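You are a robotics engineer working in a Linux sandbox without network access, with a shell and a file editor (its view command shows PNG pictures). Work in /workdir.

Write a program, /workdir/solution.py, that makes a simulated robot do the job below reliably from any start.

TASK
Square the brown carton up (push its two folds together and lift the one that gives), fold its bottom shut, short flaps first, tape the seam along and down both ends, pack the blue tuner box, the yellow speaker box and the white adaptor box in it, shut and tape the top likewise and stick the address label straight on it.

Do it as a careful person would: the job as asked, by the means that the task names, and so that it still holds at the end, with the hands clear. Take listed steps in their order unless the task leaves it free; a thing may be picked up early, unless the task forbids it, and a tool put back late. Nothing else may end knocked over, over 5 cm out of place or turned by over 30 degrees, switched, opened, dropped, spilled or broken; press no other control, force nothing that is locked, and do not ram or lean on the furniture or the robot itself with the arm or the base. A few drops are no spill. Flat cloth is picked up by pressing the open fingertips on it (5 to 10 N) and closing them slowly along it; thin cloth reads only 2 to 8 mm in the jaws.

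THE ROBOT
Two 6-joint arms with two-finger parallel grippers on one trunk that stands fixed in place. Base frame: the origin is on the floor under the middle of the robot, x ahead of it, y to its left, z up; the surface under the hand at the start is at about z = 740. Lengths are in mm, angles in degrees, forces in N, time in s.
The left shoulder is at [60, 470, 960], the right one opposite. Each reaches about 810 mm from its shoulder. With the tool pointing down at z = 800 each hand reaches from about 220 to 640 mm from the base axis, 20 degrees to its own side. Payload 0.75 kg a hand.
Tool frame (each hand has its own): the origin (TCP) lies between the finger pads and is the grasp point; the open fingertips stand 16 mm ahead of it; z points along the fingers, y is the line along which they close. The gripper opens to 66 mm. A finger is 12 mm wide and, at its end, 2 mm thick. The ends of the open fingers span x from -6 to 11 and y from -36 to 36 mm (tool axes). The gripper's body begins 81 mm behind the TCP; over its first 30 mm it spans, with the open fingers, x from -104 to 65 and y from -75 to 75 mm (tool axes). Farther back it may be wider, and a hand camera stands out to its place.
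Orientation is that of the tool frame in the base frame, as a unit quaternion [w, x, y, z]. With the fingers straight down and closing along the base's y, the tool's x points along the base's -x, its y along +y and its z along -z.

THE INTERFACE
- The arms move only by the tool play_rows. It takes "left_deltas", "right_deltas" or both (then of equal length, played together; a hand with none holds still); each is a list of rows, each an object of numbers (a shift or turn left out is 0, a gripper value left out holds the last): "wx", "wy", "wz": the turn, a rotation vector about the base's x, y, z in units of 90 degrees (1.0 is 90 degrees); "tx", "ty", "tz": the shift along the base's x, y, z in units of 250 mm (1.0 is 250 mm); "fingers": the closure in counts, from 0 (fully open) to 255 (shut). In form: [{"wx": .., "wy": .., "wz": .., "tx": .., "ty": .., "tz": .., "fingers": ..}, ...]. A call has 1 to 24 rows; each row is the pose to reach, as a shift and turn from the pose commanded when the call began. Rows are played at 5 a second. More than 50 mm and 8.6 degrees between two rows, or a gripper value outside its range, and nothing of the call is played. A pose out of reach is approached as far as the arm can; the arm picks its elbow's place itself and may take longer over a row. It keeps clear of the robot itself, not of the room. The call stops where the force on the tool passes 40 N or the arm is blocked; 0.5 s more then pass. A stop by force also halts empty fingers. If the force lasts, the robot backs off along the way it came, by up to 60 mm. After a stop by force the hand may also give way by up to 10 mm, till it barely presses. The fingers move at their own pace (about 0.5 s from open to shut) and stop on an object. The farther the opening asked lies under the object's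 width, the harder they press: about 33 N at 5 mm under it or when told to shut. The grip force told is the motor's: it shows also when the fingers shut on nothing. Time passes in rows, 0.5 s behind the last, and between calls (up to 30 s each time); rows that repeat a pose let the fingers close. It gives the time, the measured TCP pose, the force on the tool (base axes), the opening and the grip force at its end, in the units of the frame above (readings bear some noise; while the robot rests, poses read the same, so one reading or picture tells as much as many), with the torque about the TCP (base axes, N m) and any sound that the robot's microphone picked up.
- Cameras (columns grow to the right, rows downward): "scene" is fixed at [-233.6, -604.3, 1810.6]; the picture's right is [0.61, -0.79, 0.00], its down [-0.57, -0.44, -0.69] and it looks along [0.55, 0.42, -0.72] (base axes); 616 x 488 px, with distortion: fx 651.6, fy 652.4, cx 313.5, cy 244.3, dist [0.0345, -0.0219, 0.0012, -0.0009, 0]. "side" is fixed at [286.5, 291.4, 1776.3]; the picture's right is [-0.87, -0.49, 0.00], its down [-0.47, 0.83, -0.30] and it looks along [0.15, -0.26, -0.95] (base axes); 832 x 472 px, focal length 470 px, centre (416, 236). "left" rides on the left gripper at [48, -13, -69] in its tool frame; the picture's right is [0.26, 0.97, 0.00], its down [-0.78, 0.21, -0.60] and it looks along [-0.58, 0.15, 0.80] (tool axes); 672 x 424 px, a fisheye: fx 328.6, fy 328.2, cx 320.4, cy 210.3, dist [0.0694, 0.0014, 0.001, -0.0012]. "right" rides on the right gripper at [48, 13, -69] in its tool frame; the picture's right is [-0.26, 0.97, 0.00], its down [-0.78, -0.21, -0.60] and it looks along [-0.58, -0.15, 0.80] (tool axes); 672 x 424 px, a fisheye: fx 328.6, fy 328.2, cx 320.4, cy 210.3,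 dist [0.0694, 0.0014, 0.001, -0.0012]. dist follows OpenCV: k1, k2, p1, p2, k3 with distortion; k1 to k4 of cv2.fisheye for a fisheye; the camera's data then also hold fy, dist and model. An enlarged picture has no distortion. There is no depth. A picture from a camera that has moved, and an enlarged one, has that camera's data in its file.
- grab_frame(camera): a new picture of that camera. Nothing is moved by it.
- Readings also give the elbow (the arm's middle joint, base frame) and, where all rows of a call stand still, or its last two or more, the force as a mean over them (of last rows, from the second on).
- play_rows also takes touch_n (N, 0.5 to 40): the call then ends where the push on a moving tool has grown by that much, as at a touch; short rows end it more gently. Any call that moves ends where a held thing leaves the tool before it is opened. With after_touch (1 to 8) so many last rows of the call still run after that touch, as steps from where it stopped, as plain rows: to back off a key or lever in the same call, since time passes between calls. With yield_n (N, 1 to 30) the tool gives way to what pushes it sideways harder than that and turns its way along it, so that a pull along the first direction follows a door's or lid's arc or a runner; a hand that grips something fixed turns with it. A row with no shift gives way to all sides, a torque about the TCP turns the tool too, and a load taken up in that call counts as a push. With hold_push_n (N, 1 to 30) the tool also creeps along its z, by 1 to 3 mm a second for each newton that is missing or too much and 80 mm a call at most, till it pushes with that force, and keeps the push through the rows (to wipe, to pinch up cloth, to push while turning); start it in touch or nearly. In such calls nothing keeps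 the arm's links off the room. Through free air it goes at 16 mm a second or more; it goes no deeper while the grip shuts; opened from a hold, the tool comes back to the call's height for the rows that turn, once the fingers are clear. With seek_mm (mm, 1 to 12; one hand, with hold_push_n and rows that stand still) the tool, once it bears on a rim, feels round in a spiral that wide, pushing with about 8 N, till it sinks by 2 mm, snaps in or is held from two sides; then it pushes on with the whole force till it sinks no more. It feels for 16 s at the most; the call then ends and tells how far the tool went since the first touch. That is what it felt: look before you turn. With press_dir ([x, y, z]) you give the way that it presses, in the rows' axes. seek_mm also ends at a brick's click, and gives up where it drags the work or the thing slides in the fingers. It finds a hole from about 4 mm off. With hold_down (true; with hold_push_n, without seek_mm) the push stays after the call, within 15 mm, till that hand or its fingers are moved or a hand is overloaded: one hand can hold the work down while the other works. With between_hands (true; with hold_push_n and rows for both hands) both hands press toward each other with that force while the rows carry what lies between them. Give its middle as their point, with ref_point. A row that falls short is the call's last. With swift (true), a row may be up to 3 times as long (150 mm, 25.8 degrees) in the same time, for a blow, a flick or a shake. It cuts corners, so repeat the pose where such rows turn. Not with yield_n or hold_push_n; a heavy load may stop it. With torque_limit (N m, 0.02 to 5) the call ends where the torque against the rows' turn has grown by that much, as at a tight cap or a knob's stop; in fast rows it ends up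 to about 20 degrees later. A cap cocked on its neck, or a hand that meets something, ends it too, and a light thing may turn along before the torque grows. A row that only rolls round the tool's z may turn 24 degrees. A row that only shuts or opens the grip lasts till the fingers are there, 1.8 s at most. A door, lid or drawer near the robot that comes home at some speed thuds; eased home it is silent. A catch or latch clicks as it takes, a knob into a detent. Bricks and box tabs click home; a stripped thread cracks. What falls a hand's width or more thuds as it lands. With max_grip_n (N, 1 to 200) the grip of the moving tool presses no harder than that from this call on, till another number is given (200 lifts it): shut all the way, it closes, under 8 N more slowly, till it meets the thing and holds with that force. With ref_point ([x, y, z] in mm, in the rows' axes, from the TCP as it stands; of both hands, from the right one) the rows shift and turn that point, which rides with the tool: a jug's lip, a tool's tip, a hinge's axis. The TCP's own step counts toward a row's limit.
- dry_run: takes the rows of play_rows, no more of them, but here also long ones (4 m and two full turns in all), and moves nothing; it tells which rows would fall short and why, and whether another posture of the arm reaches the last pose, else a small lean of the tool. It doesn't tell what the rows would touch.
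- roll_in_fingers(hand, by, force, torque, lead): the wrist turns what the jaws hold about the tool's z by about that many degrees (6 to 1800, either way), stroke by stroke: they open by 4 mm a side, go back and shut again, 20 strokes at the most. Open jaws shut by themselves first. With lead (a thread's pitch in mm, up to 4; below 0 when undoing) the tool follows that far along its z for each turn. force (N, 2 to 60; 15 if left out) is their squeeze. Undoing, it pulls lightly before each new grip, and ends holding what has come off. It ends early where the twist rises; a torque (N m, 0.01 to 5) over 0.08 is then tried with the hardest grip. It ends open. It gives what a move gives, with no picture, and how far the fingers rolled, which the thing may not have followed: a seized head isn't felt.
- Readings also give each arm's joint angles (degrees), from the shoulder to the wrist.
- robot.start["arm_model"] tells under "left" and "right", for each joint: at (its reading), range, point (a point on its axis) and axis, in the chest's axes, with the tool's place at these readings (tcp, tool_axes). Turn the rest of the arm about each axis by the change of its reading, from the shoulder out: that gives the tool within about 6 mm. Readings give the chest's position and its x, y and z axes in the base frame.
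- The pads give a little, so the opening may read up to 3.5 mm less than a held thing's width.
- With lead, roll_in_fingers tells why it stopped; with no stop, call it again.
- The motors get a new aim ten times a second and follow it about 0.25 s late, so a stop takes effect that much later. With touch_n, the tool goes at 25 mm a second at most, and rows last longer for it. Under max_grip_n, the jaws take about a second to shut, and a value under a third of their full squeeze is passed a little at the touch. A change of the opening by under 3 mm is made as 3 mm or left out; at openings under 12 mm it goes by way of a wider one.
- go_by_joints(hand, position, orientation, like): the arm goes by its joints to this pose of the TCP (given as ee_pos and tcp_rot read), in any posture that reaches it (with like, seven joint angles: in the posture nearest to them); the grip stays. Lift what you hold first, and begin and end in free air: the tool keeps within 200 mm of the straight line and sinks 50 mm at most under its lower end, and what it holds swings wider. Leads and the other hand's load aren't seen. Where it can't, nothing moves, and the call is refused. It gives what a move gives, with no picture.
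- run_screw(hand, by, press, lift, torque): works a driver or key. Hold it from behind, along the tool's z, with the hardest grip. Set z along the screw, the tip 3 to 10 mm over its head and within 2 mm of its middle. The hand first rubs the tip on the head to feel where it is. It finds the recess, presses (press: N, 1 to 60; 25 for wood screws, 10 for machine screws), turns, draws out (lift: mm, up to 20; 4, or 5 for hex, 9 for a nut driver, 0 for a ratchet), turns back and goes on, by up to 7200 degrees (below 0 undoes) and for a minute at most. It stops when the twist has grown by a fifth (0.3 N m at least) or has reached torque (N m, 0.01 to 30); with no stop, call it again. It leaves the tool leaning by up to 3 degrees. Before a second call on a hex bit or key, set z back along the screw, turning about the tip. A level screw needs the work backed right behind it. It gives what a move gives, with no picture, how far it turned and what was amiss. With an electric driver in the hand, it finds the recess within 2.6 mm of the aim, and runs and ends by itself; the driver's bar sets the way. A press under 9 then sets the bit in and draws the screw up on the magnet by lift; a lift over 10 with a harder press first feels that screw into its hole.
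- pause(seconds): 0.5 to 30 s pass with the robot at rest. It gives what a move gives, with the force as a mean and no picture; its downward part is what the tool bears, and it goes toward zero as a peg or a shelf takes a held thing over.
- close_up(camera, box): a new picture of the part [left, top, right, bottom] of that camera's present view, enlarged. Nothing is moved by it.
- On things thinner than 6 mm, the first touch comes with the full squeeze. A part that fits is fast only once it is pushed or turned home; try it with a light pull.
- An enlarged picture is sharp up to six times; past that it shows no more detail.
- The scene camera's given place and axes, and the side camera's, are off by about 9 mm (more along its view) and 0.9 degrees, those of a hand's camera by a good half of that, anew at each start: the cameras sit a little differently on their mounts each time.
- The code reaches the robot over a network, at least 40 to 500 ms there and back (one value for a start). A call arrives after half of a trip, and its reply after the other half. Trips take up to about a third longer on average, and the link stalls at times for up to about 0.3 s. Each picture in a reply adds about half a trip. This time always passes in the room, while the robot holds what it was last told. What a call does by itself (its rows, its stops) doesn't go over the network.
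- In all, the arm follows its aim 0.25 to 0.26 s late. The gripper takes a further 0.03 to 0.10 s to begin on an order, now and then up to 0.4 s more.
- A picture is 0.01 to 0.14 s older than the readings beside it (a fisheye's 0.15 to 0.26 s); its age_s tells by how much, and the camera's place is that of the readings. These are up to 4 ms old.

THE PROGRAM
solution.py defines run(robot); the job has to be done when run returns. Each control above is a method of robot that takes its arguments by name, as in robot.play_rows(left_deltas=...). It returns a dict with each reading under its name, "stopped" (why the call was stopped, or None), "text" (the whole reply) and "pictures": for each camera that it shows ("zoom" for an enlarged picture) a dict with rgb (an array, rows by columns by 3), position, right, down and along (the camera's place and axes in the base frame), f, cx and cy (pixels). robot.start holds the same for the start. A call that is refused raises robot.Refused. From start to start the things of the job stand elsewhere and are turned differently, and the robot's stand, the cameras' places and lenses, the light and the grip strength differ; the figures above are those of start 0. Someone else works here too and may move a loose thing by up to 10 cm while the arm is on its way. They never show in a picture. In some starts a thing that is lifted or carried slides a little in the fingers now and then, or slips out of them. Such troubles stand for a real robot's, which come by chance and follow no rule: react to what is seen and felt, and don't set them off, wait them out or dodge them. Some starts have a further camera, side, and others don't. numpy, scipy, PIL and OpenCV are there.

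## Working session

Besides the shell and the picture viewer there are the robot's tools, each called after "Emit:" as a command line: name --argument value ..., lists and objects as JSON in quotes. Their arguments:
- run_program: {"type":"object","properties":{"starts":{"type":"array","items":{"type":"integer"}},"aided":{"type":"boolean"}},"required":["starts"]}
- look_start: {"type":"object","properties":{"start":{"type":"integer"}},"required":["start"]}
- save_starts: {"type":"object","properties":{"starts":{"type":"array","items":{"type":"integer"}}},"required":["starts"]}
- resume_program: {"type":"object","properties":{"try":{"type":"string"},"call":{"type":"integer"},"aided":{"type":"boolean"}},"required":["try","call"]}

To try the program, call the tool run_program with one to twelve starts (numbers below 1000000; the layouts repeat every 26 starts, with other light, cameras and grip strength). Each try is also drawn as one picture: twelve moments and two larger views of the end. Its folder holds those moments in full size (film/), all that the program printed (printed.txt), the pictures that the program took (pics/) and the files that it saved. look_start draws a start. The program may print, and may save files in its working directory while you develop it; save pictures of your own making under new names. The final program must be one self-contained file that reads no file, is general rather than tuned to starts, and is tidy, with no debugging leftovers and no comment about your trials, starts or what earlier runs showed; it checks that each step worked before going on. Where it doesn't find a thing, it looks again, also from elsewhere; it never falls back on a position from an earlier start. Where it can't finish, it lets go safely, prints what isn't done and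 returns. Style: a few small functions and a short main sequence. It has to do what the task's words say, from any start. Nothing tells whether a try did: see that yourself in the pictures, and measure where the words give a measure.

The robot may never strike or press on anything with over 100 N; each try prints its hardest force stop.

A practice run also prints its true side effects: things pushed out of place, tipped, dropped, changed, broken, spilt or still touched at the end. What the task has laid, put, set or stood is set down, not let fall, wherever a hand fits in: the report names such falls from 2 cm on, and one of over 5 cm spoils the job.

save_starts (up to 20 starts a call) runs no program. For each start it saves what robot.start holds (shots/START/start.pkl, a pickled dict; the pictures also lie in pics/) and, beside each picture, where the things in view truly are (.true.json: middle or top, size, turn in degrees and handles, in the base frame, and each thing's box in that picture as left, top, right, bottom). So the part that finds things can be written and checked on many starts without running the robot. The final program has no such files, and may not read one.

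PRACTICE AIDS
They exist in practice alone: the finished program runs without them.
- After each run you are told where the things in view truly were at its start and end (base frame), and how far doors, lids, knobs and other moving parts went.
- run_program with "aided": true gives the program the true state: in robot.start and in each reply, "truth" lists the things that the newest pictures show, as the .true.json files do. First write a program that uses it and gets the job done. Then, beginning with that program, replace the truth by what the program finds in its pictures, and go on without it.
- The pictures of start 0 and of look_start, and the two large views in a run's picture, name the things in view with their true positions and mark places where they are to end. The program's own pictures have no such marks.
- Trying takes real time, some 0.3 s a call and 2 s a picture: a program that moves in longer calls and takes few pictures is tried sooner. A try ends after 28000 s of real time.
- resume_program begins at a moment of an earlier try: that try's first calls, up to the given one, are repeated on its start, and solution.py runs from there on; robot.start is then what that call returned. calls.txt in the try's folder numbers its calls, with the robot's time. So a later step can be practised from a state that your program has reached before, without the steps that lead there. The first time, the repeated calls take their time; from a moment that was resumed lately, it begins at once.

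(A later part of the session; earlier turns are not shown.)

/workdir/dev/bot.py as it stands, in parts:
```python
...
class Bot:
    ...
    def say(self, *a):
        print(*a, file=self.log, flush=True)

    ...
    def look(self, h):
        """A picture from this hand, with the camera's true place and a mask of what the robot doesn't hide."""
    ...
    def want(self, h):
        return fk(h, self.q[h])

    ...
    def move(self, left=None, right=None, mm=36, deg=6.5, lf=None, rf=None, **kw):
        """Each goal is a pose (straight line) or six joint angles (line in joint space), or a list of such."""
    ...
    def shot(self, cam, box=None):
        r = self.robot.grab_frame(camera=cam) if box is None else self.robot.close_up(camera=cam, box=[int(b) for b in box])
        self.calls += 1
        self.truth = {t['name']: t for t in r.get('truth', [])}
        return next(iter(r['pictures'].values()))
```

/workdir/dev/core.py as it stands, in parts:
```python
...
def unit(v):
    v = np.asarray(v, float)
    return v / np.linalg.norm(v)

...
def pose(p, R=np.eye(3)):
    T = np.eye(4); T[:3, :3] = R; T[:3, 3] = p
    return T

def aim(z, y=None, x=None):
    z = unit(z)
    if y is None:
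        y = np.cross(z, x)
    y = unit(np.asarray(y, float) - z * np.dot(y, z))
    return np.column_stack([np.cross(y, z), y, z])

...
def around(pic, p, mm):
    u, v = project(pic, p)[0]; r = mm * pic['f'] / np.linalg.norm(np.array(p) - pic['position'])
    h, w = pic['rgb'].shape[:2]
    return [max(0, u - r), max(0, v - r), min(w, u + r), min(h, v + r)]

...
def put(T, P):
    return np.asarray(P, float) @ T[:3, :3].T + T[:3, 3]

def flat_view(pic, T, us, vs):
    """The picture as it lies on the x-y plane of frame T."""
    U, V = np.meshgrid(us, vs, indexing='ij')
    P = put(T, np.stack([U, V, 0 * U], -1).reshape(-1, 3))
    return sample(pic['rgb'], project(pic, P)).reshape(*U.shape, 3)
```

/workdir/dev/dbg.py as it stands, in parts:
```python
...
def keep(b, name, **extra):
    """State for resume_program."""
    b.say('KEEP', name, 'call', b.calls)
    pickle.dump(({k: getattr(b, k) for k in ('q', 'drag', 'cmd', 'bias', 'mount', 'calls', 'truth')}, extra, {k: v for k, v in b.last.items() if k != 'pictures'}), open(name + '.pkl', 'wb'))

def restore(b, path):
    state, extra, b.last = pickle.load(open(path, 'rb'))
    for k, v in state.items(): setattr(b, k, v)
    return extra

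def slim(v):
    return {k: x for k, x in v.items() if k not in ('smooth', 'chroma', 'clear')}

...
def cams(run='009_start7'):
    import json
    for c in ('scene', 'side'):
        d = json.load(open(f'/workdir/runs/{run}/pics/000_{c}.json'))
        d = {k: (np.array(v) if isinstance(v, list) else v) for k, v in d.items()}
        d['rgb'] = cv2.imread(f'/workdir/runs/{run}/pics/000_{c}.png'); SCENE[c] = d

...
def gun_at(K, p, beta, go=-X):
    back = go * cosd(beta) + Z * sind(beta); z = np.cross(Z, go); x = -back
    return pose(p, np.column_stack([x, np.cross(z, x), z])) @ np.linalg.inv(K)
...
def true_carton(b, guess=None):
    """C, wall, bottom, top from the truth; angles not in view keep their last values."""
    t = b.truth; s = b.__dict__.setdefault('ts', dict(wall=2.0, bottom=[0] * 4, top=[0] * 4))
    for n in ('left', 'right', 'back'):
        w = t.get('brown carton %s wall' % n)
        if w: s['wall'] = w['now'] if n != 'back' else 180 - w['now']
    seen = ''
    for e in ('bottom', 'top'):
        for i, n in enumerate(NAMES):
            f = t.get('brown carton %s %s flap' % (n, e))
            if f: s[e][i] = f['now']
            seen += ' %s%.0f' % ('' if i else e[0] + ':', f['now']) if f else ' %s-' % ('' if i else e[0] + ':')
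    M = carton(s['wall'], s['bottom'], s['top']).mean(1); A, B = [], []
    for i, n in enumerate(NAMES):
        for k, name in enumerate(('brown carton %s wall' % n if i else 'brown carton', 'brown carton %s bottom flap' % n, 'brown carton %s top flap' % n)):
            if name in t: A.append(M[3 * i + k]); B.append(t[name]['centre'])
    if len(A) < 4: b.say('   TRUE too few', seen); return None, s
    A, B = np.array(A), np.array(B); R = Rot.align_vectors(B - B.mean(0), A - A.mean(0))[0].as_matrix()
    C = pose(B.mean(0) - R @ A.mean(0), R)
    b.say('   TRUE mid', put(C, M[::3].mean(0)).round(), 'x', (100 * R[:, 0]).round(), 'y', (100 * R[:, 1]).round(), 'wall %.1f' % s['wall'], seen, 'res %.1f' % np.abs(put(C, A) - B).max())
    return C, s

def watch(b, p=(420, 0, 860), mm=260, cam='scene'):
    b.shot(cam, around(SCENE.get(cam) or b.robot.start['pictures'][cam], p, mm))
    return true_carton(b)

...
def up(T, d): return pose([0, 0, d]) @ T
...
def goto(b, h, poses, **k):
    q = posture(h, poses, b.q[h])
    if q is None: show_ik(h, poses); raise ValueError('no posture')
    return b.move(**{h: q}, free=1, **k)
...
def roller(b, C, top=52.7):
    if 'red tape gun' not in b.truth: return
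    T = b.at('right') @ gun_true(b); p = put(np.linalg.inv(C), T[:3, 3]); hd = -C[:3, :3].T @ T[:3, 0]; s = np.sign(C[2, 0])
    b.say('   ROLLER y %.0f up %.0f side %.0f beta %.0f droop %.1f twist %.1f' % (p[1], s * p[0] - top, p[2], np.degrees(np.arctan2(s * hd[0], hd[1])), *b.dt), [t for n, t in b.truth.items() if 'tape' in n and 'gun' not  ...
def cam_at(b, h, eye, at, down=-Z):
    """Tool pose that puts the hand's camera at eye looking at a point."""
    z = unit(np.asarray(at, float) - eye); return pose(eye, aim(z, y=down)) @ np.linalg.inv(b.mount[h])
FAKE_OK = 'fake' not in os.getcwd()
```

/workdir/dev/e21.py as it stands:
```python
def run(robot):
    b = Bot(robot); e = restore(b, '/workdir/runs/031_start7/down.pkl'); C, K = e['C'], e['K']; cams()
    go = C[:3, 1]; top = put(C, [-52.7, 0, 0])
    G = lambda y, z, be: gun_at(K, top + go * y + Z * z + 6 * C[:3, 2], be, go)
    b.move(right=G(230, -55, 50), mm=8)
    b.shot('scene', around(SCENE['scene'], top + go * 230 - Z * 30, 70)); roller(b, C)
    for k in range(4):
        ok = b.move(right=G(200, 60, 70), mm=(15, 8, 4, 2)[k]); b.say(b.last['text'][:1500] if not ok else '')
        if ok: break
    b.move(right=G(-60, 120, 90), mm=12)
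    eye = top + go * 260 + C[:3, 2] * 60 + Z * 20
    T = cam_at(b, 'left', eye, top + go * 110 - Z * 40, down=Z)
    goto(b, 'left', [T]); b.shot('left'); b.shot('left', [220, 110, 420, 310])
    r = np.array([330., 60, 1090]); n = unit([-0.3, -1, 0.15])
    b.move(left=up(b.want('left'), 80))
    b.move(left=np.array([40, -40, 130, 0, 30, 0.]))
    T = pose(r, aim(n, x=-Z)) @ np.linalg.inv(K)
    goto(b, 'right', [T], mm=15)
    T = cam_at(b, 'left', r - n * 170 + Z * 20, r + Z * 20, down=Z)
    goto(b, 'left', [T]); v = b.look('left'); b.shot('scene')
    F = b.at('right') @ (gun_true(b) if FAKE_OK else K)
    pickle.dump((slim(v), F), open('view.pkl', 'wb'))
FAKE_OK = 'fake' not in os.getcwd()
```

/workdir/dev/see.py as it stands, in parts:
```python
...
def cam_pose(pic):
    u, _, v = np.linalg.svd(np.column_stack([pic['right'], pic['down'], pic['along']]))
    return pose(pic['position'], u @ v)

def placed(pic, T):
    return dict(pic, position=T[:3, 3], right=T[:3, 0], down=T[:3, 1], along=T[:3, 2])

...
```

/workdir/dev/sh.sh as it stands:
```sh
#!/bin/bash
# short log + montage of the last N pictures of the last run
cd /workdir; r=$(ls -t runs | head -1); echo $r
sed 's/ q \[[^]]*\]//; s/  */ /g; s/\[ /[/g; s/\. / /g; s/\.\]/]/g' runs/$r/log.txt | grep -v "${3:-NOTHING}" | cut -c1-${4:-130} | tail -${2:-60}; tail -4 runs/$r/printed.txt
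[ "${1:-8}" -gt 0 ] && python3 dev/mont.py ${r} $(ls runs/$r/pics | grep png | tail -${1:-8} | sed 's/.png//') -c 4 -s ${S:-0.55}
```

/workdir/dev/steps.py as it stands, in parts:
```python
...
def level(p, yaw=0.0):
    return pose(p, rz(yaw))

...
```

Emit:
resume_program --try "028_start7" --call 193 --aided true

```text
start 7: the program ran to its end; ended at 491 s after 53 calls; force stops 0; side effects: none; picture: runs/035_start7/film.png
truly, at the start (base frame, mm): brown carton middle [391.0, 70.0, 742.0], turned -90.0 degrees; blue tuner box middle [547.0, 318.0, 768.0], turned -86.0 degrees; brown carton inside top [346.0, 70.0, 829.0], turned -90.0 degrees; yellow speaker box middle [452.0, 317.0, 766.0], turned -89.0 degrees; white adaptor box middle [352.0, 316.0, 772.0], turned -92.0 degrees; address label middle [513.0, -354.0, 823.0], turned -95.0 degrees; brown carton back wall middle [391.0, -100.0, 752.0], turned to 178.0 degrees (shut 90.0, open 0.0); brown carton back bottom flap middle [298.0, -100.0, 752.0], turned to 0.1 degrees (shut 90.0, open 0.0); brown carton right wall middle [392.0, -135.0, 745.0], turned to 2.0 degrees (shut 90.0, open 0.0); brown carton right bottom flap middle [302.0, -136.0, 745.0], turned to -0.1 degrees (shut 90.0, open 0.0); brown carton back top flap middle [485.0, -99.0, 752.0], turned to 0.1 degrees (shut 90.0, open 0.0); order board middle [442.0, 317.0, 744.0], turned -89.0 degrees; brown carton right top flap middle [482.0, -135.0, 745.0], turned to -0.1 degrees (shut 90.0, open 0.0); brown carton front bottom flap middle [297.0, 69.0, 742.0], turned to -0.0 degrees (shut 90.0, open 0.0); brown carton left wall middle [390.0, 105.0, 749.0], turned to 2.0 degrees (shut 90.0, open 0.0);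 brown carton left bottom flap middle [300.0, 105.0, 749.0], turned to 0.1 degrees (shut 90.0, open 0.0)
truly, at the end (base frame, mm): brown carton middle [352.0, -62.0, 876.0], turned -43.0 degrees; blue tuner box middle [547.0, 318.0, 768.0], turned -86.0 degrees; brown carton inside top [411.0, 1.0, 921.0], turned -43.0 degrees; yellow speaker box middle [452.0, 317.0, 766.0], turned -89.0 degrees; white adaptor box middle [352.0, 316.0, 772.0], turned -92.0 degrees; address label middle [513.0, -354.0, 823.0], turned -95.0 degrees; brown carton left wall middle [324.0, 83.0, 876.0], turned to 88.1 degrees (shut 90.0, open 0.0); red tape gun middle [436.0, -476.0, 777.0], turned -9.0 degrees; brown carton left bottom flap middle [354.0, 52.0, 919.0], turned to 95.4 degrees (shut 90.0, open 0.0); packing board middle [438.0, -403.0, 744.0], turned -95.0 degrees; brown carton left top flap middle [323.0, 83.0, 787.0], turned to -0.9 degrees (shut 90.0, open 0.0); brown carton back bottom flap middle [445.0, 30.0, 927.0], turned to 90.5 degrees (shut 90.0, open 0.0); brown carton front bottom flap middle [381.0, -31.0, 927.0], turned to 90.4 degrees (shut 90.0, open 0.0); label feeder middle [539.0, -356.0, 785.0], turned -95.0 degrees; brown carton back wall middle [474.0, 61.0, 876.0], turned to 91.9 degrees (shut 90.0, open 0.0); white lead plug middle [546.0, -593.0, 752.0], turned 0.0 degrees
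truly, parts that move: brown carton back wall turns from 90 (shut) to 0 (open) degrees: 178 at the start, 91.9 to 178 on the way, 91.9 at the end; brown carton back bottom flap turns from 90 (shut) to 0 (open) degrees: 0.1 at the start, 0.1 to 90.5 on the way, 90.5 at the end; brown carton right wall turns from 90 (shut) to 0 (open) degrees: 2 at the start, 2 to 88.1 on the way, 88.1 at the end; brown carton right bottom flap turns from 90 (shut) to 0 (open) degrees: -0.1 at the start, -0.1 to 99.6 on the way, 99.6 at the end; brown carton back top flap turns from 90 (shut) to 0 (open) degrees: 0.1 at the start, 0.1 to 0.1 on the way, 0.1 at the end; brown carton right top flap turns from 90 (shut) to 0 (open) degrees: -0.1 at the start, -1.3 to -0.1 on the way, -1.3 at the end; brown carton front bottom flap turns from 90 (shut) to 0 (open) degrees: -0 at the start, -0 to 90.4 on the way, 90.4 at the end; brown carton left wall turns from 90 (shut) to 0 (open) degrees: 2 at the start, 2 to 88.1 on the way, 88.1 at the end
```

```bash
cd /workdir/dev; S=0.5 ./sh.sh 20 90 'TRUE' 125; grep TRUE ../runs/035_start7/log.txt | cut -c1-40 | paste -sd' ' | sed 's/  */ /g; s/TRUE mid//g; s/x \[[^]]*\]\?//g' | cut -c1-400
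```

```text
035_start7
 #194 t=381 r [564 -139 1196] err [1.2 1.5 -8.4] [0 0.8 -0.4] F [-11 -6 -6] gap 21.7 
 ROLLER y -174 up 76 side 1 beta 90 droop -7.3 twist -0.1 
 #196 t=385 r [551 -129 1054] err [-1.5 -0.3 3.7] [-0.3 -0.4 0.4] F [3 1 2] gap 21.7 
 #197 t=386 r [552 -129 1055] err [-0.3 -0.3 -5.4] [-0 0.7 0.1] F [-0 -0 -11] gap 21.7 
 ROLLER y -158 up -65 side -4 beta 90 droop -7.7 twist -0.1 
KEEP ready call 198
 #199 t=389 r [533 -108 1062] err [5.2 -2.8 1.7] [-0.7 -1.5 -0.3] F [13 5 -9] gap 21.7 
 ROLLER y -140 up -59 side 3 beta 88 droop -6.9 twist -0.8 
 #201 t=392 r [531 -106 1107] err [3.5 -0.8 -3.4] [-1.1 -1.4 -0.2] F [2 -1 -12] gap 21.7 
 ROLLER y -139 up -15 side 2 beta 87 droop -7.0 twist -0.9 
 #203 t=394 r [530 -105 1126] err [3.1 0.1 0.4] [-0.2 -0.7 -0.2] F [0 -1 -12] gap 21.7 
 ROLLER y -131 up 4 side 3 beta 89 droop -7.2 twist -0.2 
 #205 t=398 r [517 -95 1130] err [8.3 -6.9 13 ] [-0.9 -3.2 -1.3] F [13 3 -0] gap 22.0 ['heard: rip']
 ROLLER y -130 up 6 side 3 beta 84 droop -7.8 twist -2.8 
 #207 t=401 r [444 -28 1131] err [1.7 -1.2 13.9] [1.5 -1.2 -0.1] F [3 3 -1] gap 21.8 ['heard: rip']
 ROLLER y -7 up 10 side -4 beta 92 droop -9.6 twist 1.5 
 #209 t=404 l [320 82 981] err [-0.2 -0.7 -0.2] [-0.2 -0.1 -0.2] F [5 -10 -3] gap 65.7 
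 #210 t=407 l [442 75 981] err [-0.3 1.5 2.5] [-0.2 -0.4 0.1] F [-12 7 -1] gap 0.0 
 #211 t=410 l [447 71 943] err [4.3 -3.3 19.7] [-2.1 -0.8 0.4] F [5 -3 15] gap 0.0 
 ROLLER y -9 up 10 side -4 beta 91 droop -9.5 twist 0.6 
KEEP half call 212
 #213 t=414 r [366 43 1131] err [1 -1.6 13 ] [1.2 -1 -0.1] F [-2 -10 2] gap 21.8 ['heard: rip, rip']
 ROLLER y 96 up 11 side -7 beta 91 droop -9.8 twist 1.1 
 #215 t=420 r [276 128 1123] err [0.9 -0.2 13.8] [0.3 -2.2 0.3] F [-0 -10 2] gap 21.7 ['heard: rip']
 ROLLER y 115 up 10 side -7 beta 61 droop -10.3 twist -0.1 
 #217 t=425 r [220 178 1061] err [-2.1 0.8 16.6] [-0.6 -3.7 1.4] F [-1 -10 4] gap 22.8 
 ROLLER y 106 up 10 side -10 beta 29 droop -11.4 twist -5.9 
 #219 t=427 r [218 179 1031] err [-3.4 1.7 20.8] [-1.8 -5.4 1.4] F [-0 3 9] gap 25.6 ['heard: rip']
 ROLLER y 86 up 10 side 0 beta 18 droop -8.2 twist -14.9 
 #221 t=430 r [232 167 1056] err [-3.1 1.9 28.6] [-0.7 -5.7 1.1] F [0 12 1] gap 25.6 
 ROLLER y 83 up 10 side 3 beta 27 droop -8.1 twist -14.8 
 #223 t=432 r [242 155 1071] err [-6 2.3 33.6] [-0.4 -6.1 1.1] F [1 13 4] gap 25.6 
 ROLLER y 81 up 10 side 0 beta 33 droop -8.9 twist -14.9 
 #225 t=435 r [256 142 1085] err [-5.6 1.4 38.3] [0 -6.5 1 ] F [0 10 5] gap 25.6 ['heard: rip']
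 ROLLER y 76 up 10 side 3 beta 39 droop -8.4 twist -14.9 
 #227 t=438 r [226 174 1056] err [0.4 0.2 19.6] [-1.3 -5.3 0.6] F [1 -12 7] gap 27.2 ['heard: rip']
 #228 t=440 l [443 75 965] err [0.4 0.9 -4.1] [0.3 0.4 -0.3] F [0 0 -6] gap 0.0 
 #229 t=445 l [366 470 1093] err [1.7 -0.3 -2.2] [-0.5 0.1 -0.4] F [8 0 4] gap 65.7 
 #230 t=449 r [147 93 1199] err [1 3.9 0.7] [-1.3 -0.9 0.3] F [-0 -8 -2] gap 22.1 ['heard: snap']
 #231 t=454 r [471 -267 1336] err [7.2 3.6 3.7] [0 -0.6 0.4] F [10 6 -3] gap 22.1 
 #232 t=457 r [451 -400 1323] err [8 1.9 5.3] [-0.3 -0.4 0.1] F [10 2 -0] gap 22.1 
 #233 t=462 r [310 -425 1061] err [0.2 1.1 4.8] [0.1 -0.3 0.5] F [4 1 -7] gap 21.8 
 #234 t=465 l [272 168 938] err [0.3 0.2 3.7] [-0.5 -0.3 0.6] F [2 -1 5] gap 65.7 
KEEP taped call 235
 #236 t=471 r [449 -489 1046] err [-1.4 0.3 7.5] [0.4 2.1 0.7] F [-12 1 -8] gap 21.7 
 #237 t=473 r [454 -494 1044] err [-0.8 -0.5 8.4] [0.1 2.1 0.6] F [-8 1 -8] gap 21.7 
 #238 t=475 r [456 -494 946] err [0.8 -0.6 0.8] [-0 -0.1 -0.1] F [2 -1 2] gap 21.7 
 GUN [513.0, -484.0, 905.0] yaw -10.0 tilt 49 in tool [54.1 -20.5 41.5] [-7.4 -2.2 -28.6] droop 48.7 twist 0.8
 #240 t=479 r [410 -487 872] err [0.6 1.5 0.7] [-0.1 -0.6 0.9] F [11 -0 -3] gap 21.8 
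 GUN [473.0, -478.0, 847.0] yaw -9.0 tilt 31 in tool [60.2 -20.5 25.5] [-19.3 -2.1 -24.4] droop 32.1 twist 0.8
 #242 t=484 r [372 -484 777] err [2.5 1.5 3.7] [-0.2 -0.9 1.2] F [3 1 3] gap 21.8 
 GUN [437.0, -474.0, 779.0] yaw -9.0 tilt 3 in tool [62.1 -21 -1.4] [-30.9 -1.8 -5.8] droop 2.7 twist 1.3
 #244 t=487 r [372 -484 776] err [2.2 1.5 3.1] [-0.2 -0.8 1.2] F [-3 -0 1] gap 50.7 
 #245 t=490 r [370 -485 892] err [-0.2 0.9 -1.4] [0.1 -0.5 0.2] F [1 0 -6] gap 50.7 
 GUN [436.0, -476.0, 777.0] yaw -9.0 tilt 0 in tool [62.7 -20.5 115.3] [-30.2 -0.8 114.4] droop 0.5 twist 1.7
KEEP laid call 246
/workdir/runs/035_start7 20 (1344, 1680)
  [412. -2. 876.]               
```

View /tmp/m.png

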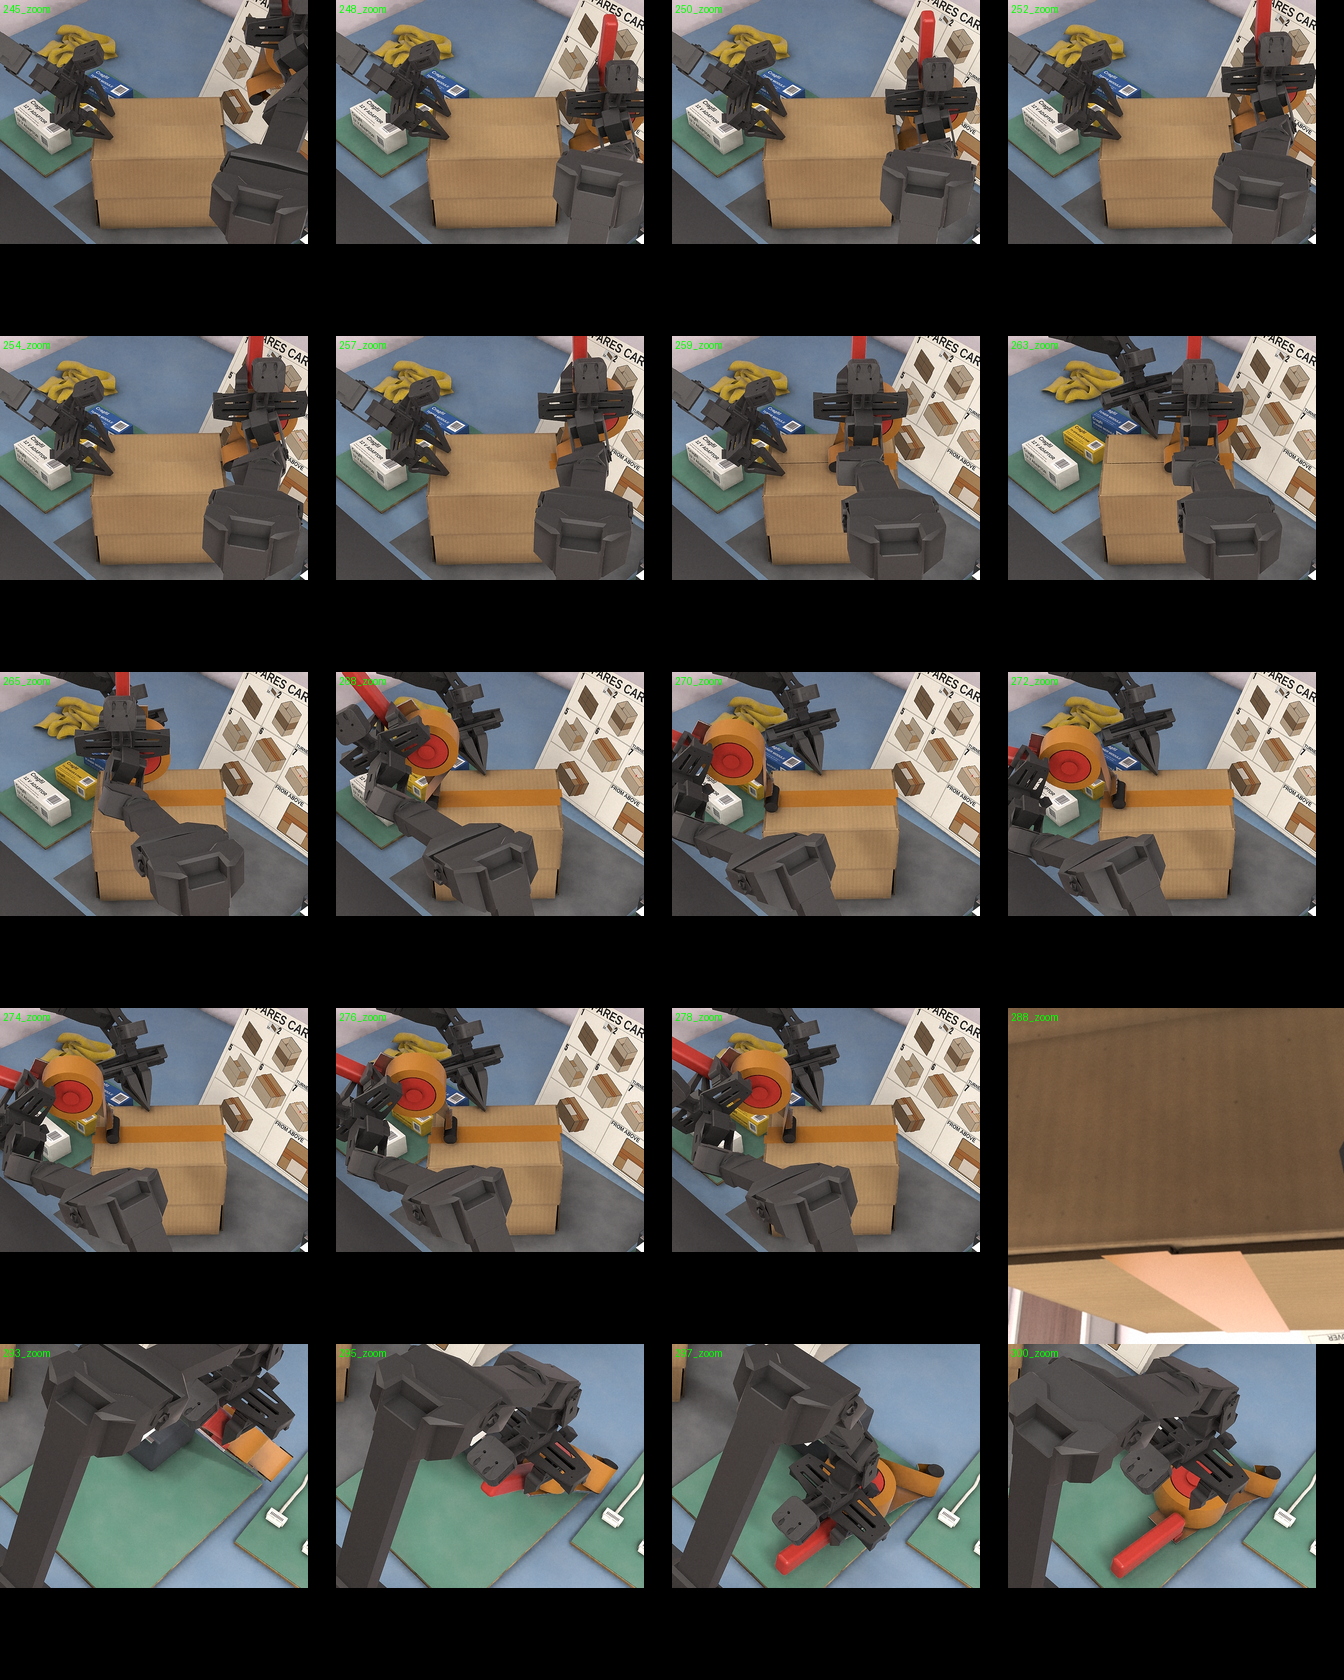

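```bash
cd /workdir/dev
cat > e24.py <<'EOF'
def run(robot):
    b = Bot(robot); e = restore(b, '/workdir/runs/035_start7/laid.pkl'); C = e['C']; cams()
    go, side = C[:3, 1], C[:3, 2]; top = put(C, [-52.7, 0, 0])
    N = level([436, -476, 777], -9)
    b.move(right=up(b.want('right'), 120))
    T = cam_at(b, 'right', top - go * 250 - side * 90 + Z * 90, top - go * 124 - Z * 40, down=Z)
    goto(b, 'right', [T]); v = b.look('right'); b.shot('right', around(v, top - go * 124 - Z * 40, 70))
    p = put(N, [125, -40, 29])
    goto(b, 'right', [cam_at(b, 'right', p + Z * 130, p, down=X)]); v = b.look('right')
    z = placed(b.shot('right', around(v, p, 70)), cam_pose(v)); pickle.dump((slim(v), z, b.truth), open('view.pkl', 'wb'))
EOF
./mk.sh core.py arm.py see.py bot.py steps.py dbg.py e24.py; python3 fake.py | grep '#\|Err\|ik\|K '
```

```text
  #247 n=4 r q [  -3.   -8.  109.    0.   80. -172.] low 249 tip 166 feeder 133 | 526
  #248 n=11 r q [ 28.  38.  52.  13.  86. -89.] low 271 tip 203 feeder 144 | 280
  ik [ 552. -535.  850.] [-60.  -0. -80.] NoneTraceback (most recent call last):
  File "/workdir/dev/fake.py", line 44, in <module>
    S.run(fake)
    ~~~~~^^^^^^
  File "/workdir/solution.py", line 619, in run
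    goto(b, 'right', [cam_at(b, 'right', p + Z * 130, p, down=X)]); v = b.look('right')
    ~~~~^^^^^^^^^^^^^^^^^^^^^^^^^^^^^^^^^^^^^^^^^^^^^^^^^^^^^^^^^^
  File "/workdir/solution.py", line 575, in goto
    if q is None: show_ik(h, poses); raise ValueError('no posture')
                                     ^^^^^^^^^^^^^^^^^^^^^^^^^^^^^^
ValueError: no posture
```

Emit:
resume_program --try "035_start7" --call 246 --aided true

```text
start 7: the program crashed; ended at 497 s after 4 calls; force stops 0; side effects: none; picture: runs/036_start7/film.png
truly, at the start (base frame, mm): brown carton middle [391.0, 70.0, 742.0], turned -90.0 degrees; blue tuner box middle [547.0, 318.0, 768.0], turned -86.0 degrees; brown carton inside top [346.0, 70.0, 829.0], turned -90.0 degrees; yellow speaker box middle [452.0, 317.0, 766.0], turned -89.0 degrees; white adaptor box middle [352.0, 316.0, 772.0], turned -92.0 degrees; address label middle [513.0, -354.0, 823.0], turned -95.0 degrees; brown carton back wall middle [391.0, -100.0, 752.0], turned to 178.0 degrees (shut 90.0, open 0.0); brown carton back bottom flap middle [298.0, -100.0, 752.0], turned to 0.1 degrees (shut 90.0, open 0.0); brown carton right wall middle [392.0, -135.0, 745.0], turned to 2.0 degrees (shut 90.0, open 0.0); brown carton right bottom flap middle [302.0, -136.0, 745.0], turned to -0.1 degrees (shut 90.0, open 0.0); brown carton back top flap middle [485.0, -99.0, 752.0], turned to 0.1 degrees (shut 90.0, open 0.0); order board middle [442.0, 317.0, 744.0], turned -89.0 degrees; brown carton right top flap middle [482.0, -135.0, 745.0], turned to -0.1 degrees (shut 90.0, open 0.0); brown carton front bottom flap middle [297.0, 69.0, 742.0], turned to -0.0 degrees (shut 90.0, open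 0.0); brown carton left wall middle [390.0, 105.0, 749.0], turned to 2.0 degrees (shut 90.0, open 0.0); brown carton left bottom flap middle [300.0, 105.0, 749.0], turned to 0.1 degrees (shut 90.0, open 0.0)
truly, at the end (base frame, mm): brown carton middle [352.0, -62.0, 876.0], turned -43.0 degrees; blue tuner box middle [547.0, 318.0, 768.0], turned -86.0 degrees; brown carton inside top [411.0, 1.0, 921.0], turned -43.0 degrees; yellow speaker box middle [452.0, 317.0, 766.0], turned -89.0 degrees; white adaptor box middle [352.0, 316.0, 772.0], turned -92.0 degrees; address label middle [513.0, -354.0, 823.0], turned -95.0 degrees; brown carton left wall middle [324.0, 83.0, 876.0], turned to 88.1 degrees (shut 90.0, open 0.0); brown carton right wall middle [502.0, -83.0, 876.0], turned to 88.1 degrees (shut 90.0, open 0.0); brown carton right bottom flap middle [472.0, -53.0, 916.0], turned to 99.6 degrees (shut 90.0, open 0.0); brown carton left bottom flap middle [354.0, 52.0, 919.0], turned to 95.4 degrees (shut 90.0, open 0.0); brown carton left top flap middle [323.0, 83.0, 787.0], turned to -0.9 degrees (shut 90.0, open 0.0); brown carton right top flap middle [503.0, -84.0, 787.0], turned to -1.3 degrees (shut 90.0, open 0.0); brown carton front bottom flap middle [381.0, -31.0, 927.0], turned to 90.4 degrees (shut 90.0, open 0.0); brown carton back bottom flap middle [445.0, 30.0, 927.0], turned to 90.5 degrees (shut 90.0, open 0.0); brown carton back wall middle [474.0, 61.0, 876.0], turned to 91.9 degrees (shut 90.0, open 0.0); label feeder middle [539.0, -356.0, 785.0], turned -95.0 degrees
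truly, parts that move: brown carton back wall turns from 90 (shut) to 0 (open) degrees: 178 at the start, 91.9 to 178 on the way, 91.9 at the end; brown carton back bottom flap turns from 90 (shut) to 0 (open) degrees: 0.1 at the start, 0.1 to 90.5 on the way, 90.5 at the end; brown carton right wall turns from 90 (shut) to 0 (open) degrees: 2 at the start, 2 to 88.1 on the way, 88.1 at the end; brown carton right bottom flap turns from 90 (shut) to 0 (open) degrees: -0.1 at the start, -0.1 to 99.6 on the way, 99.6 at the end; brown carton back top flap turns from 90 (shut) to 0 (open) degrees: 0.1 at the start, 0.1 to 0.1 on the way, 0.1 at the end; brown carton right top flap turns from 90 (shut) to 0 (open) degrees: -0.1 at the start, -1.3 to -0.1 on the way, -1.3 at the end; brown carton front bottom flap turns from 90 (shut) to 0 (open) degrees: -0 at the start, -0 to 90.4 on the way, 90.4 at the end; brown carton left wall turns from 90 (shut) to 0 (open) degrees: 2 at the start, 2 to 88.1 on the way, 88.1 at the end
  ik [ 552. -535.  850.] [-60.  -0. -80.] None
Traceback (most recent call last):
  File "solution.py", line 619, in run
    goto(b, 'right', [cam_at(b, 'right', p + Z * 130, p, down=X)]); v = b.look('right')
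    ~~~~^^^^^^^^^^^^^^^^^^^^^^^^^^^^^^^^^^^^^^^^^^^^^^^^^^^^^^^^^^
  File "solution.py", line 575, in goto
    if q is None: show_ik(h, poses); raise ValueError('no posture')
                                     ^^^^^^^^^^^^^^^^^^^^^^^^^^^^^^
ValueError: no posture
```

```bash
cd /workdir/dev; S=0.8 ./sh.sh 2 3
```

```text
036_start7
 #247 t=492 r [371 -485 1011] err [0.9 0.4 -2.2] [0.2 -0.2 0.4] F [1 0 -5] gap 50.7 
 #248 t=495 r [520 -172 967] err [1.5 0.1 4.4] [-0.3 -0.5 0.3] F [-15 -9 -4] gap 50.7 
  File "solution.py", line 575, in goto
    if q is None: show_ik(h, poses); raise ValueError('no posture')
                                     ^^^^^^^^^^^^^^^^^^^^^^^^^^^^^^
ValueError: no posture
/workdir/runs/036_start7 2 (1074, 537)
```

View /tmp/m.png

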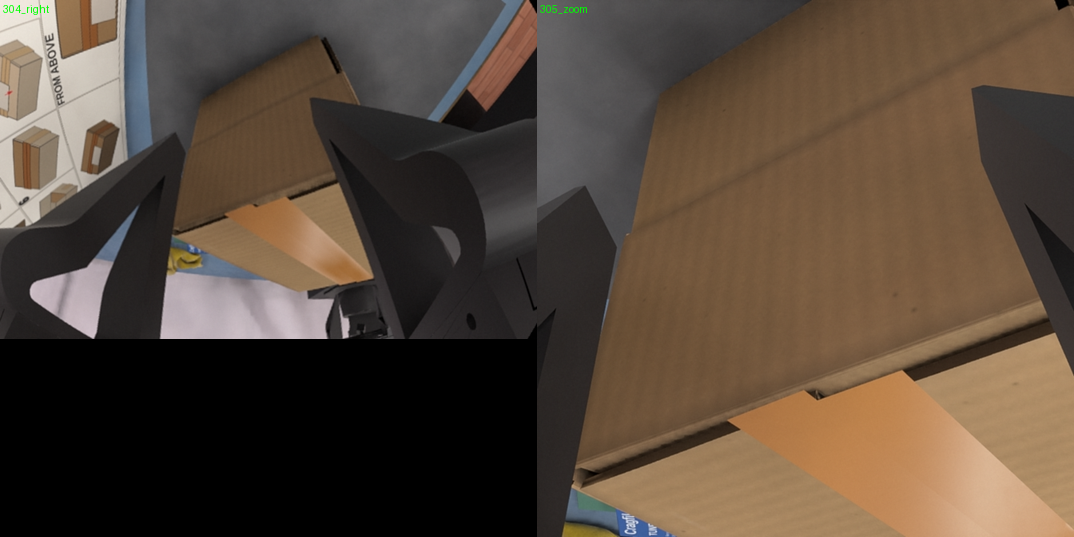

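```bash
cd /workdir/dev; cat > e24.py <<'EOF'
def run(robot):
    b = Bot(robot); e = restore(b, '/workdir/runs/035_start7/laid.pkl'); C = e['C']; cams()
    N = level([436, -476, 777], -9)
    b.move(right=up(b.want('right'), 80))
    p = put(N, [135, -45, 0]); out = []
    for d in ([-0, 0, 1], [-0.45, 0, 1]):
        goto(b, 'right', [cam_at(b, 'right', p + unit(d) * 175, p, down=-X)]); v = b.look('right')
        z = b.shot('right', around(v, p, 75)); z = placed(z, cam_pose(v) @ np.linalg.inv(cam_pose(b.shot('right'))) @ cam_pose(z)); out.append((slim(v), z, b.truth))
    pickle.dump(out, open('view.pkl', 'wb'))
EOF
./mk.sh core.py arm.py see.py bot.py steps.py dbg.py e24.py; python3 fake.py 2>&1 | grep '#\|Err\|ik\|K '
```

```text
  #247 n=3 r q [  -3.   -7.  115.    0.   72. -172.] low 246 tip 163 feeder 131 | 526
  #248 n=26 r q [ -11.   21.  110. -155.  -15.  -48.] low 132 tip 105 feeder 97 | 557
  #252 n=57 r q [-14.  20. 132. 158.  34.  -3.] low 65 tip 31 feeder 53 | 561
```

```bash
cd /workdir/dev; cat > e24.py <<'EOF'
def run(robot):
    b = Bot(robot); e = restore(b, '/workdir/runs/035_start7/laid.pkl'); C = e['C']; cams()
    N = level([436, -476, 777], -9)
    b.move(right=up(b.want('right'), 80))
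    p = put(N, [135, -45, 0]); out = []
    for d in ([5, -13, 80], [-30, -50, 90]):
        goto(b, 'right', [pose(p + d, aim(-Z, y=Y))]); v = b.look('right')
        z = b.shot('right', around(v, p, 70)); z = placed(z, cam_pose(v) @ np.linalg.inv(cam_pose(b.shot('right'))) @ cam_pose(z)); out.append((slim(v), z, b.truth))
    pickle.dump(out, open('view.pkl', 'wb'))
EOF
./mk.sh core.py arm.py see.py bot.py steps.py dbg.py e24.py; python3 fake.py 2>&1 | grep '#\|Err\|ik\|K '
```

```text
  #247 n=3 r q [  -3.   -7.  115.    0.   72. -172.] low 246 tip 163 feeder 131 | 526
  #248 n=27 r q [-9. 38. 72.  0. 70. -9.] low 183 tip 100 feeder 106 | 556
  #252 n=2 r q [-14.  32.  80.   0.  67. -14.] low 188 tip 105 feeder 128 | 562
```

Emit:
resume_program --try "035_start7" --call 246

```text
start 7: the program ran to its end; ended at 504 s after 10 calls; force stops 0; side effects: none; picture: runs/037_start7/film.png
truly, at the start (base frame, mm): brown carton middle [391.0, 70.0, 742.0], turned -90.0 degrees; blue tuner box middle [547.0, 318.0, 768.0], turned -86.0 degrees; brown carton inside top [346.0, 70.0, 829.0], turned -90.0 degrees; yellow speaker box middle [452.0, 317.0, 766.0], turned -89.0 degrees; white adaptor box middle [352.0, 316.0, 772.0], turned -92.0 degrees; address label middle [513.0, -354.0, 823.0], turned -95.0 degrees; brown carton back wall middle [391.0, -100.0, 752.0], turned to 178.0 degrees (shut 90.0, open 0.0); brown carton back bottom flap middle [298.0, -100.0, 752.0], turned to 0.1 degrees (shut 90.0, open 0.0); brown carton right wall middle [392.0, -135.0, 745.0], turned to 2.0 degrees (shut 90.0, open 0.0); brown carton right bottom flap middle [302.0, -136.0, 745.0], turned to -0.1 degrees (shut 90.0, open 0.0); brown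 carton back top flap middle [485.0, -99.0, 752.0], turned to 0.1 degrees (shut 90.0, open 0.0); order board middle [442.0, 317.0, 744.0], turned -89.0 degrees; brown carton right top flap middle [482.0, -135.0, 745.0], turned to -0.1 degrees (shut 90.0, open 0.0); brown carton front bottom flap middle [297.0, 69.0, 742.0], turned to -0.0 degrees (shut 90.0, open 0.0); brown carton left wall middle [390.0, 105.0, 749.0], turned to 2.0 degrees (shut 90.0, open 0.0); brown carton left bottom flap middle [300.0, 105.0, 749.0], turned to 0.1 degrees (shut 90.0, open 0.0)
truly, at the end (base frame, mm): brown carton middle [352.0, -62.0, 876.0], turned -43.0 degrees; blue tuner box middle [547.0, 318.0, 768.0], turned -86.0 degrees; brown carton inside top [411.0, 1.0, 921.0], turned -43.0 degrees; yellow speaker box middle [452.0, 317.0, 766.0], turned -89.0 degrees; white adaptor box middle [352.0, 316.0, 772.0], turned -92.0 degrees; address label middle [513.0, -354.0, 823.0], turned -95.0 degrees; white lead plug middle [546.0, -593.0, 752.0], turned 0.0 degrees; brown carton left wall middle [324.0, 83.0, 876.0], turned to 88.1 degrees (shut 90.0, open 0.0); grey lead plug middle [533.0, -653.0, 752.0], turned -2.0 degrees; brown carton left bottom flap middle [354.0, 52.0, 919.0], turned to 95.4 degrees (shut 90.0, open 0.0); white lead middle [640.0, -593.0, 751.0]; red tape gun middle [436.0, -476.0, 777.0], turned -9.0 degrees; grey lead middle [640.0, -653.0, 751.0]; blue lead plug middle [503.0, -708.0, 752.0], turned -4.0 degrees; lead board middle [640.0, -648.0, 744.0], turned -90.0 degrees; brown carton left top flap middle [323.0, 83.0, 787.0], turned to -0.9 degrees (shut 90.0, open 0.0)
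truly, parts that move: brown carton back wall turns from 90 (shut) to 0 (open) degrees: 178 at the start, 91.9 to 178 on the way, 91.9 at the end; brown carton back bottom flap turns from 90 (shut) to 0 (open) degrees: 0.1 at the start, 0.1 to 90.5 on the way, 90.5 at the end; brown carton right wall turns from 90 (shut) to 0 (open) degrees: 2 at the start, 2 to 2 on the way, 2 at the end; brown carton right bottom flap turns from 90 (shut) to 0 (open) degrees: -0.1 at the start, -0.1 to -0.1 on the way, -0.1 at the end; brown carton back top flap turns from 90 (shut) to 0 (open) degrees: 0.1 at the start, 0.1 to 1.8 on the way, 1.8 at the end; brown carton right top flap turns from 90 (shut) to 0 (open) degrees: -0.1 at the start, -0.1 to -0.1 on the way, -0.1 at the end; brown carton front bottom flap turns from 90 (shut) to 0 (open) degrees: -0 at the start, -0 to 90.4 on the way, 90.4 at the end; brown carton left wall turns from 90 (shut) to 0 (open) degrees: 2 at the start, 2 to 88.1 on the way, 88.1 at the end
```

```bash
cd /workdir/dev; cat > /tmp/g.py <<'EOF'
import sys; sys.path.insert(0,'/workdir'); from solution import *
out=pickle.load(open('/workdir/runs/037_start7/view.pkl','rb')); N=level([436,-476,777],-9); ims=[]
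for v,z,t in out:
    row=[]
    for h in (25,-27):
        us=np.arange(70,180,0.25); vs=np.arange(10,-90,-0.25)
        im=flat_view(z, N@pose([0,0,h]), us, vs).transpose(1,0,2)[...,::-1].copy()
        P=lambda x,y:(int((x-70)*4),int((10-y)*4))
        for x in range(80,180,10): cv2.line(im,P(x,10),P(x,7),(255,255,255),1); cv2.putText(im,str(x),P(x-3,3),0,0.35,(255,255,255))
        for y in range(-80,10,10): cv2.line(im,P(70,y),P(73,y),(255,255,255),1); cv2.putText(im,str(y),P(73,y-1),0,0.35,(255,255,255))
        cv2.circle(im,P(142.5,-51.5),44,(0,255,255),1); row.append(im)
    ims.append(np.hstack(row+[cv2.resize(z['rgb'][...,::-1],(400,400))]))
cv2.imwrite('/tmp/m.png',np.vstack(ims))
EOF
python3 /tmp/g.py
```

```text
(no output)
```

View /tmp/m.png

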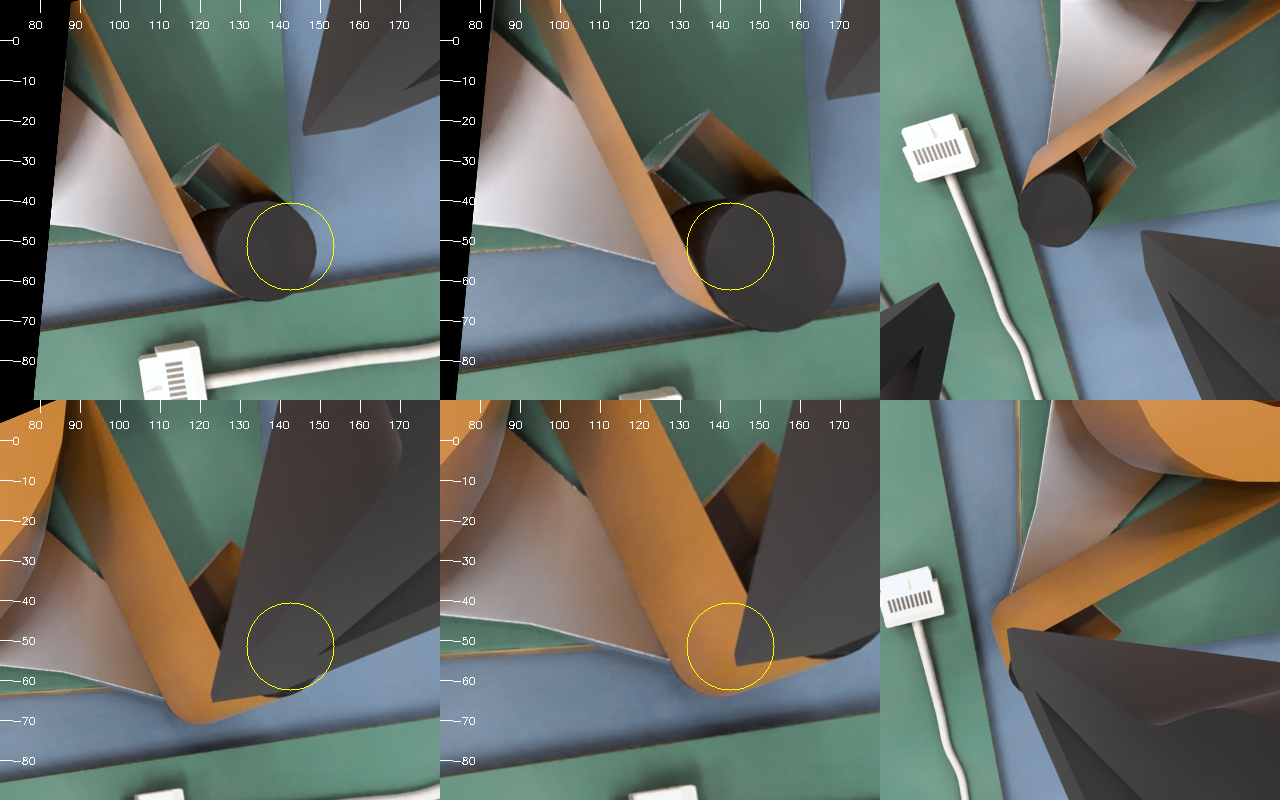

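```bash
cd /workdir/dev
cat > e25.py <<'EOF'
def run(robot):
    b = Bot(robot); e = restore(b, '/workdir/runs/035_start7/ready.pkl'); C, K = e['C'], e['K']; cams(); b.load['right'] = 0.37
    go, side = C[:3, 1], C[:3, 2]; top = put(C, [-52.7, 0, 0])
    G = lambda y, z, be: gun_at(K, top + go * y + Z * z, be, go)
    def look():
        c, s = watch(b, top - go * 120, 150); roller(b, c if c is not None and FAKE_OK else C)
    for be, y in ((95, -112), (100, -95), (110, -120), (120, -120), (130, -120)):
        b.say('TEST', be, y)
        b.move(right=G(-150, -60, be), mm=10, deg=4); b.move(right=G(y, -60, be), mm=8); b.move(right=G(y, -25, be), mm=8); look()
        if 'rip' in b.last['text'].split('heard')[-1][:12] and 'heard' in b.last['text']: break
        b.move(right=G(-150, -25, be), mm=10)
    keep(b, 'started', C=C, K=K)
EOF
./mk.sh core.py arm.py see.py bot.py steps.py dbg.py e25.py; python3 fake.py 2>&1 | grep '#\|Err\|ik\|K ' | tail -4
```

```text
  #219 n=7 r q [ 18.  34.  97. -32. -52.  64.] low 180 tip 180 feeder 96 | 304
  #220 n=4 r q [ 21.  33. 101. -27. -52.  60.] low 180 tip 180 feeder 97 | 275
  #221 n=5 r q [ 21.  28. 100. -29. -48.  63.] low 187 tip 187 feeder 106 | 272
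  #223 n=4 r q [ 18.  30.  96. -34. -48.  67.] low 215 tip 215 feeder 131 | 302
```

Emit:
resume_program --try "035_start7" --call 198 --aided true

```text
start 7: the program ran to its end; ended at 428 s after 25 calls; force stops 0; side effects: spares gun is still touched; spares carton back bottom is still touched; spares carton front bottom is still touched; picture: runs/038_start7/film.png
truly, at the start (base frame, mm): brown carton middle [391.0, 70.0, 742.0], turned -90.0 degrees; blue tuner box middle [547.0, 318.0, 768.0], turned -86.0 degrees; brown carton inside top [346.0, 70.0, 829.0], turned -90.0 degrees; yellow speaker box middle [452.0, 317.0, 766.0], turned -89.0 degrees; white adaptor box middle [352.0, 316.0, 772.0], turned -92.0 degrees; address label middle [513.0, -354.0, 823.0], turned -95.0 degrees; brown carton back wall middle [391.0, -100.0, 752.0], turned to 178.0 degrees (shut 90.0, open 0.0); brown carton back bottom flap middle [298.0, -100.0, 752.0], turned to 0.1 degrees (shut 90.0, open 0.0); brown carton right wall middle [392.0, -135.0, 745.0], turned to 2.0 degrees (shut 90.0, open 0.0); brown carton right bottom flap middle [302.0, -136.0, 745.0], turned to -0.1 degrees (shut 90.0, open 0.0); brown carton back top flap middle [485.0, -99.0, 752.0], turned to 0.1 degrees (shut 90.0, open 0.0); order board middle [442.0, 317.0, 744.0], turned -89.0 degrees; brown carton right top flap middle [482.0, -135.0, 745.0], turned to -0.1 degrees (shut 90.0, open 0.0); brown carton front bottom flap middle [297.0, 69.0, 742.0], turned to -0.0 degrees (shut 90.0, open 0.0); brown carton left wall middle [390.0, 105.0, 749.0], turned to 2.0 degrees (shut 90.0, open 0.0); brown carton left bottom flap middle [300.0, 105.0, 749.0],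 turned to 0.1 degrees (shut 90.0, open 0.0)
truly, at the end (base frame, mm): brown carton middle [351.0, -64.0, 876.0], turned -43.0 degrees; blue tuner box middle [547.0, 318.0, 768.0], turned -86.0 degrees; brown carton inside top [410.0, 0.0, 921.0], turned -43.0 degrees; yellow speaker box middle [452.0, 317.0, 766.0], turned -89.0 degrees; white adaptor box middle [352.0, 316.0, 772.0], turned -92.0 degrees; address label middle [513.0, -354.0, 823.0], turned -95.0 degrees; brown carton left bottom flap middle [353.0, 51.0, 919.0], turned to 95.4 degrees (shut 90.0, open 0.0); brown carton left wall middle [322.0, 81.0, 876.0], turned to 88.1 degrees (shut 90.0, open 0.0); red tape gun middle [618.0, -189.0, 977.0], turned 134.0 degrees; brown carton front bottom flap middle [380.0, -32.0, 928.0], turned to 89.5 degrees (shut 90.0, open 0.0); brown carton back bottom flap middle [443.0, 28.0, 927.0], turned to 90.5 degrees (shut 90.0, open 0.0); brown carton back wall middle [473.0, 60.0, 876.0], turned to 91.9 degrees (shut 90.0, open 0.0); brown carton left top flap middle [322.0, 82.0, 787.0], turned to -0.9 degrees (shut 90.0, open 0.0); brown carton right bottom flap middle [471.0, -55.0, 916.0], turned to 99.6 degrees (shut 90.0, open 0.0); brown carton front top flap middle [351.0, -63.0, 783.0], turned to 1.1 degrees (shut 90.0, open 0.0); brown carton right wall middle [501.0, -85.0, 876.0], turned to 88.1 degrees (shut 90.0, open 0.0)
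truly, parts that move: brown carton back wall turns from 90 (shut) to 0 (open) degrees: 178 at the start, 91.9 to 178 on the way, 91.9 at the end; brown carton back bottom flap turns from 90 (shut) to 0 (open) degrees: 0.1 at the start, 0.1 to 90.5 on the way, 90.5 at the end; brown carton right wall turns from 90 (shut) to 0 (open) degrees: 2 at the start, 2 to 88.1 on the way, 88.1 at the end; brown carton right bottom flap turns from 90 (shut) to 0 (open) degrees: -0.1 at the start, -0.1 to 99.6 on the way, 99.6 at the end; brown carton back top flap turns from 90 (shut) to 0 (open) degrees: 0.1 at the start, 0.1 to 0.1 on the way, 0.1 at the end; brown carton right top flap turns from 90 (shut) to 0 (open) degrees: -0.1 at the start, -0.1 to -0.1 on the way, -0.1 at the end; brown carton front bottom flap turns from 90 (shut) to 0 (open) degrees: -0 at the start, -0 to 89.5 on the way, 89.5 at the end; brown carton left wall turns from 90 (shut) to 0 (open) degrees: 2 at the start, 2 to 88.1 on the way, 88.1 at the end
```

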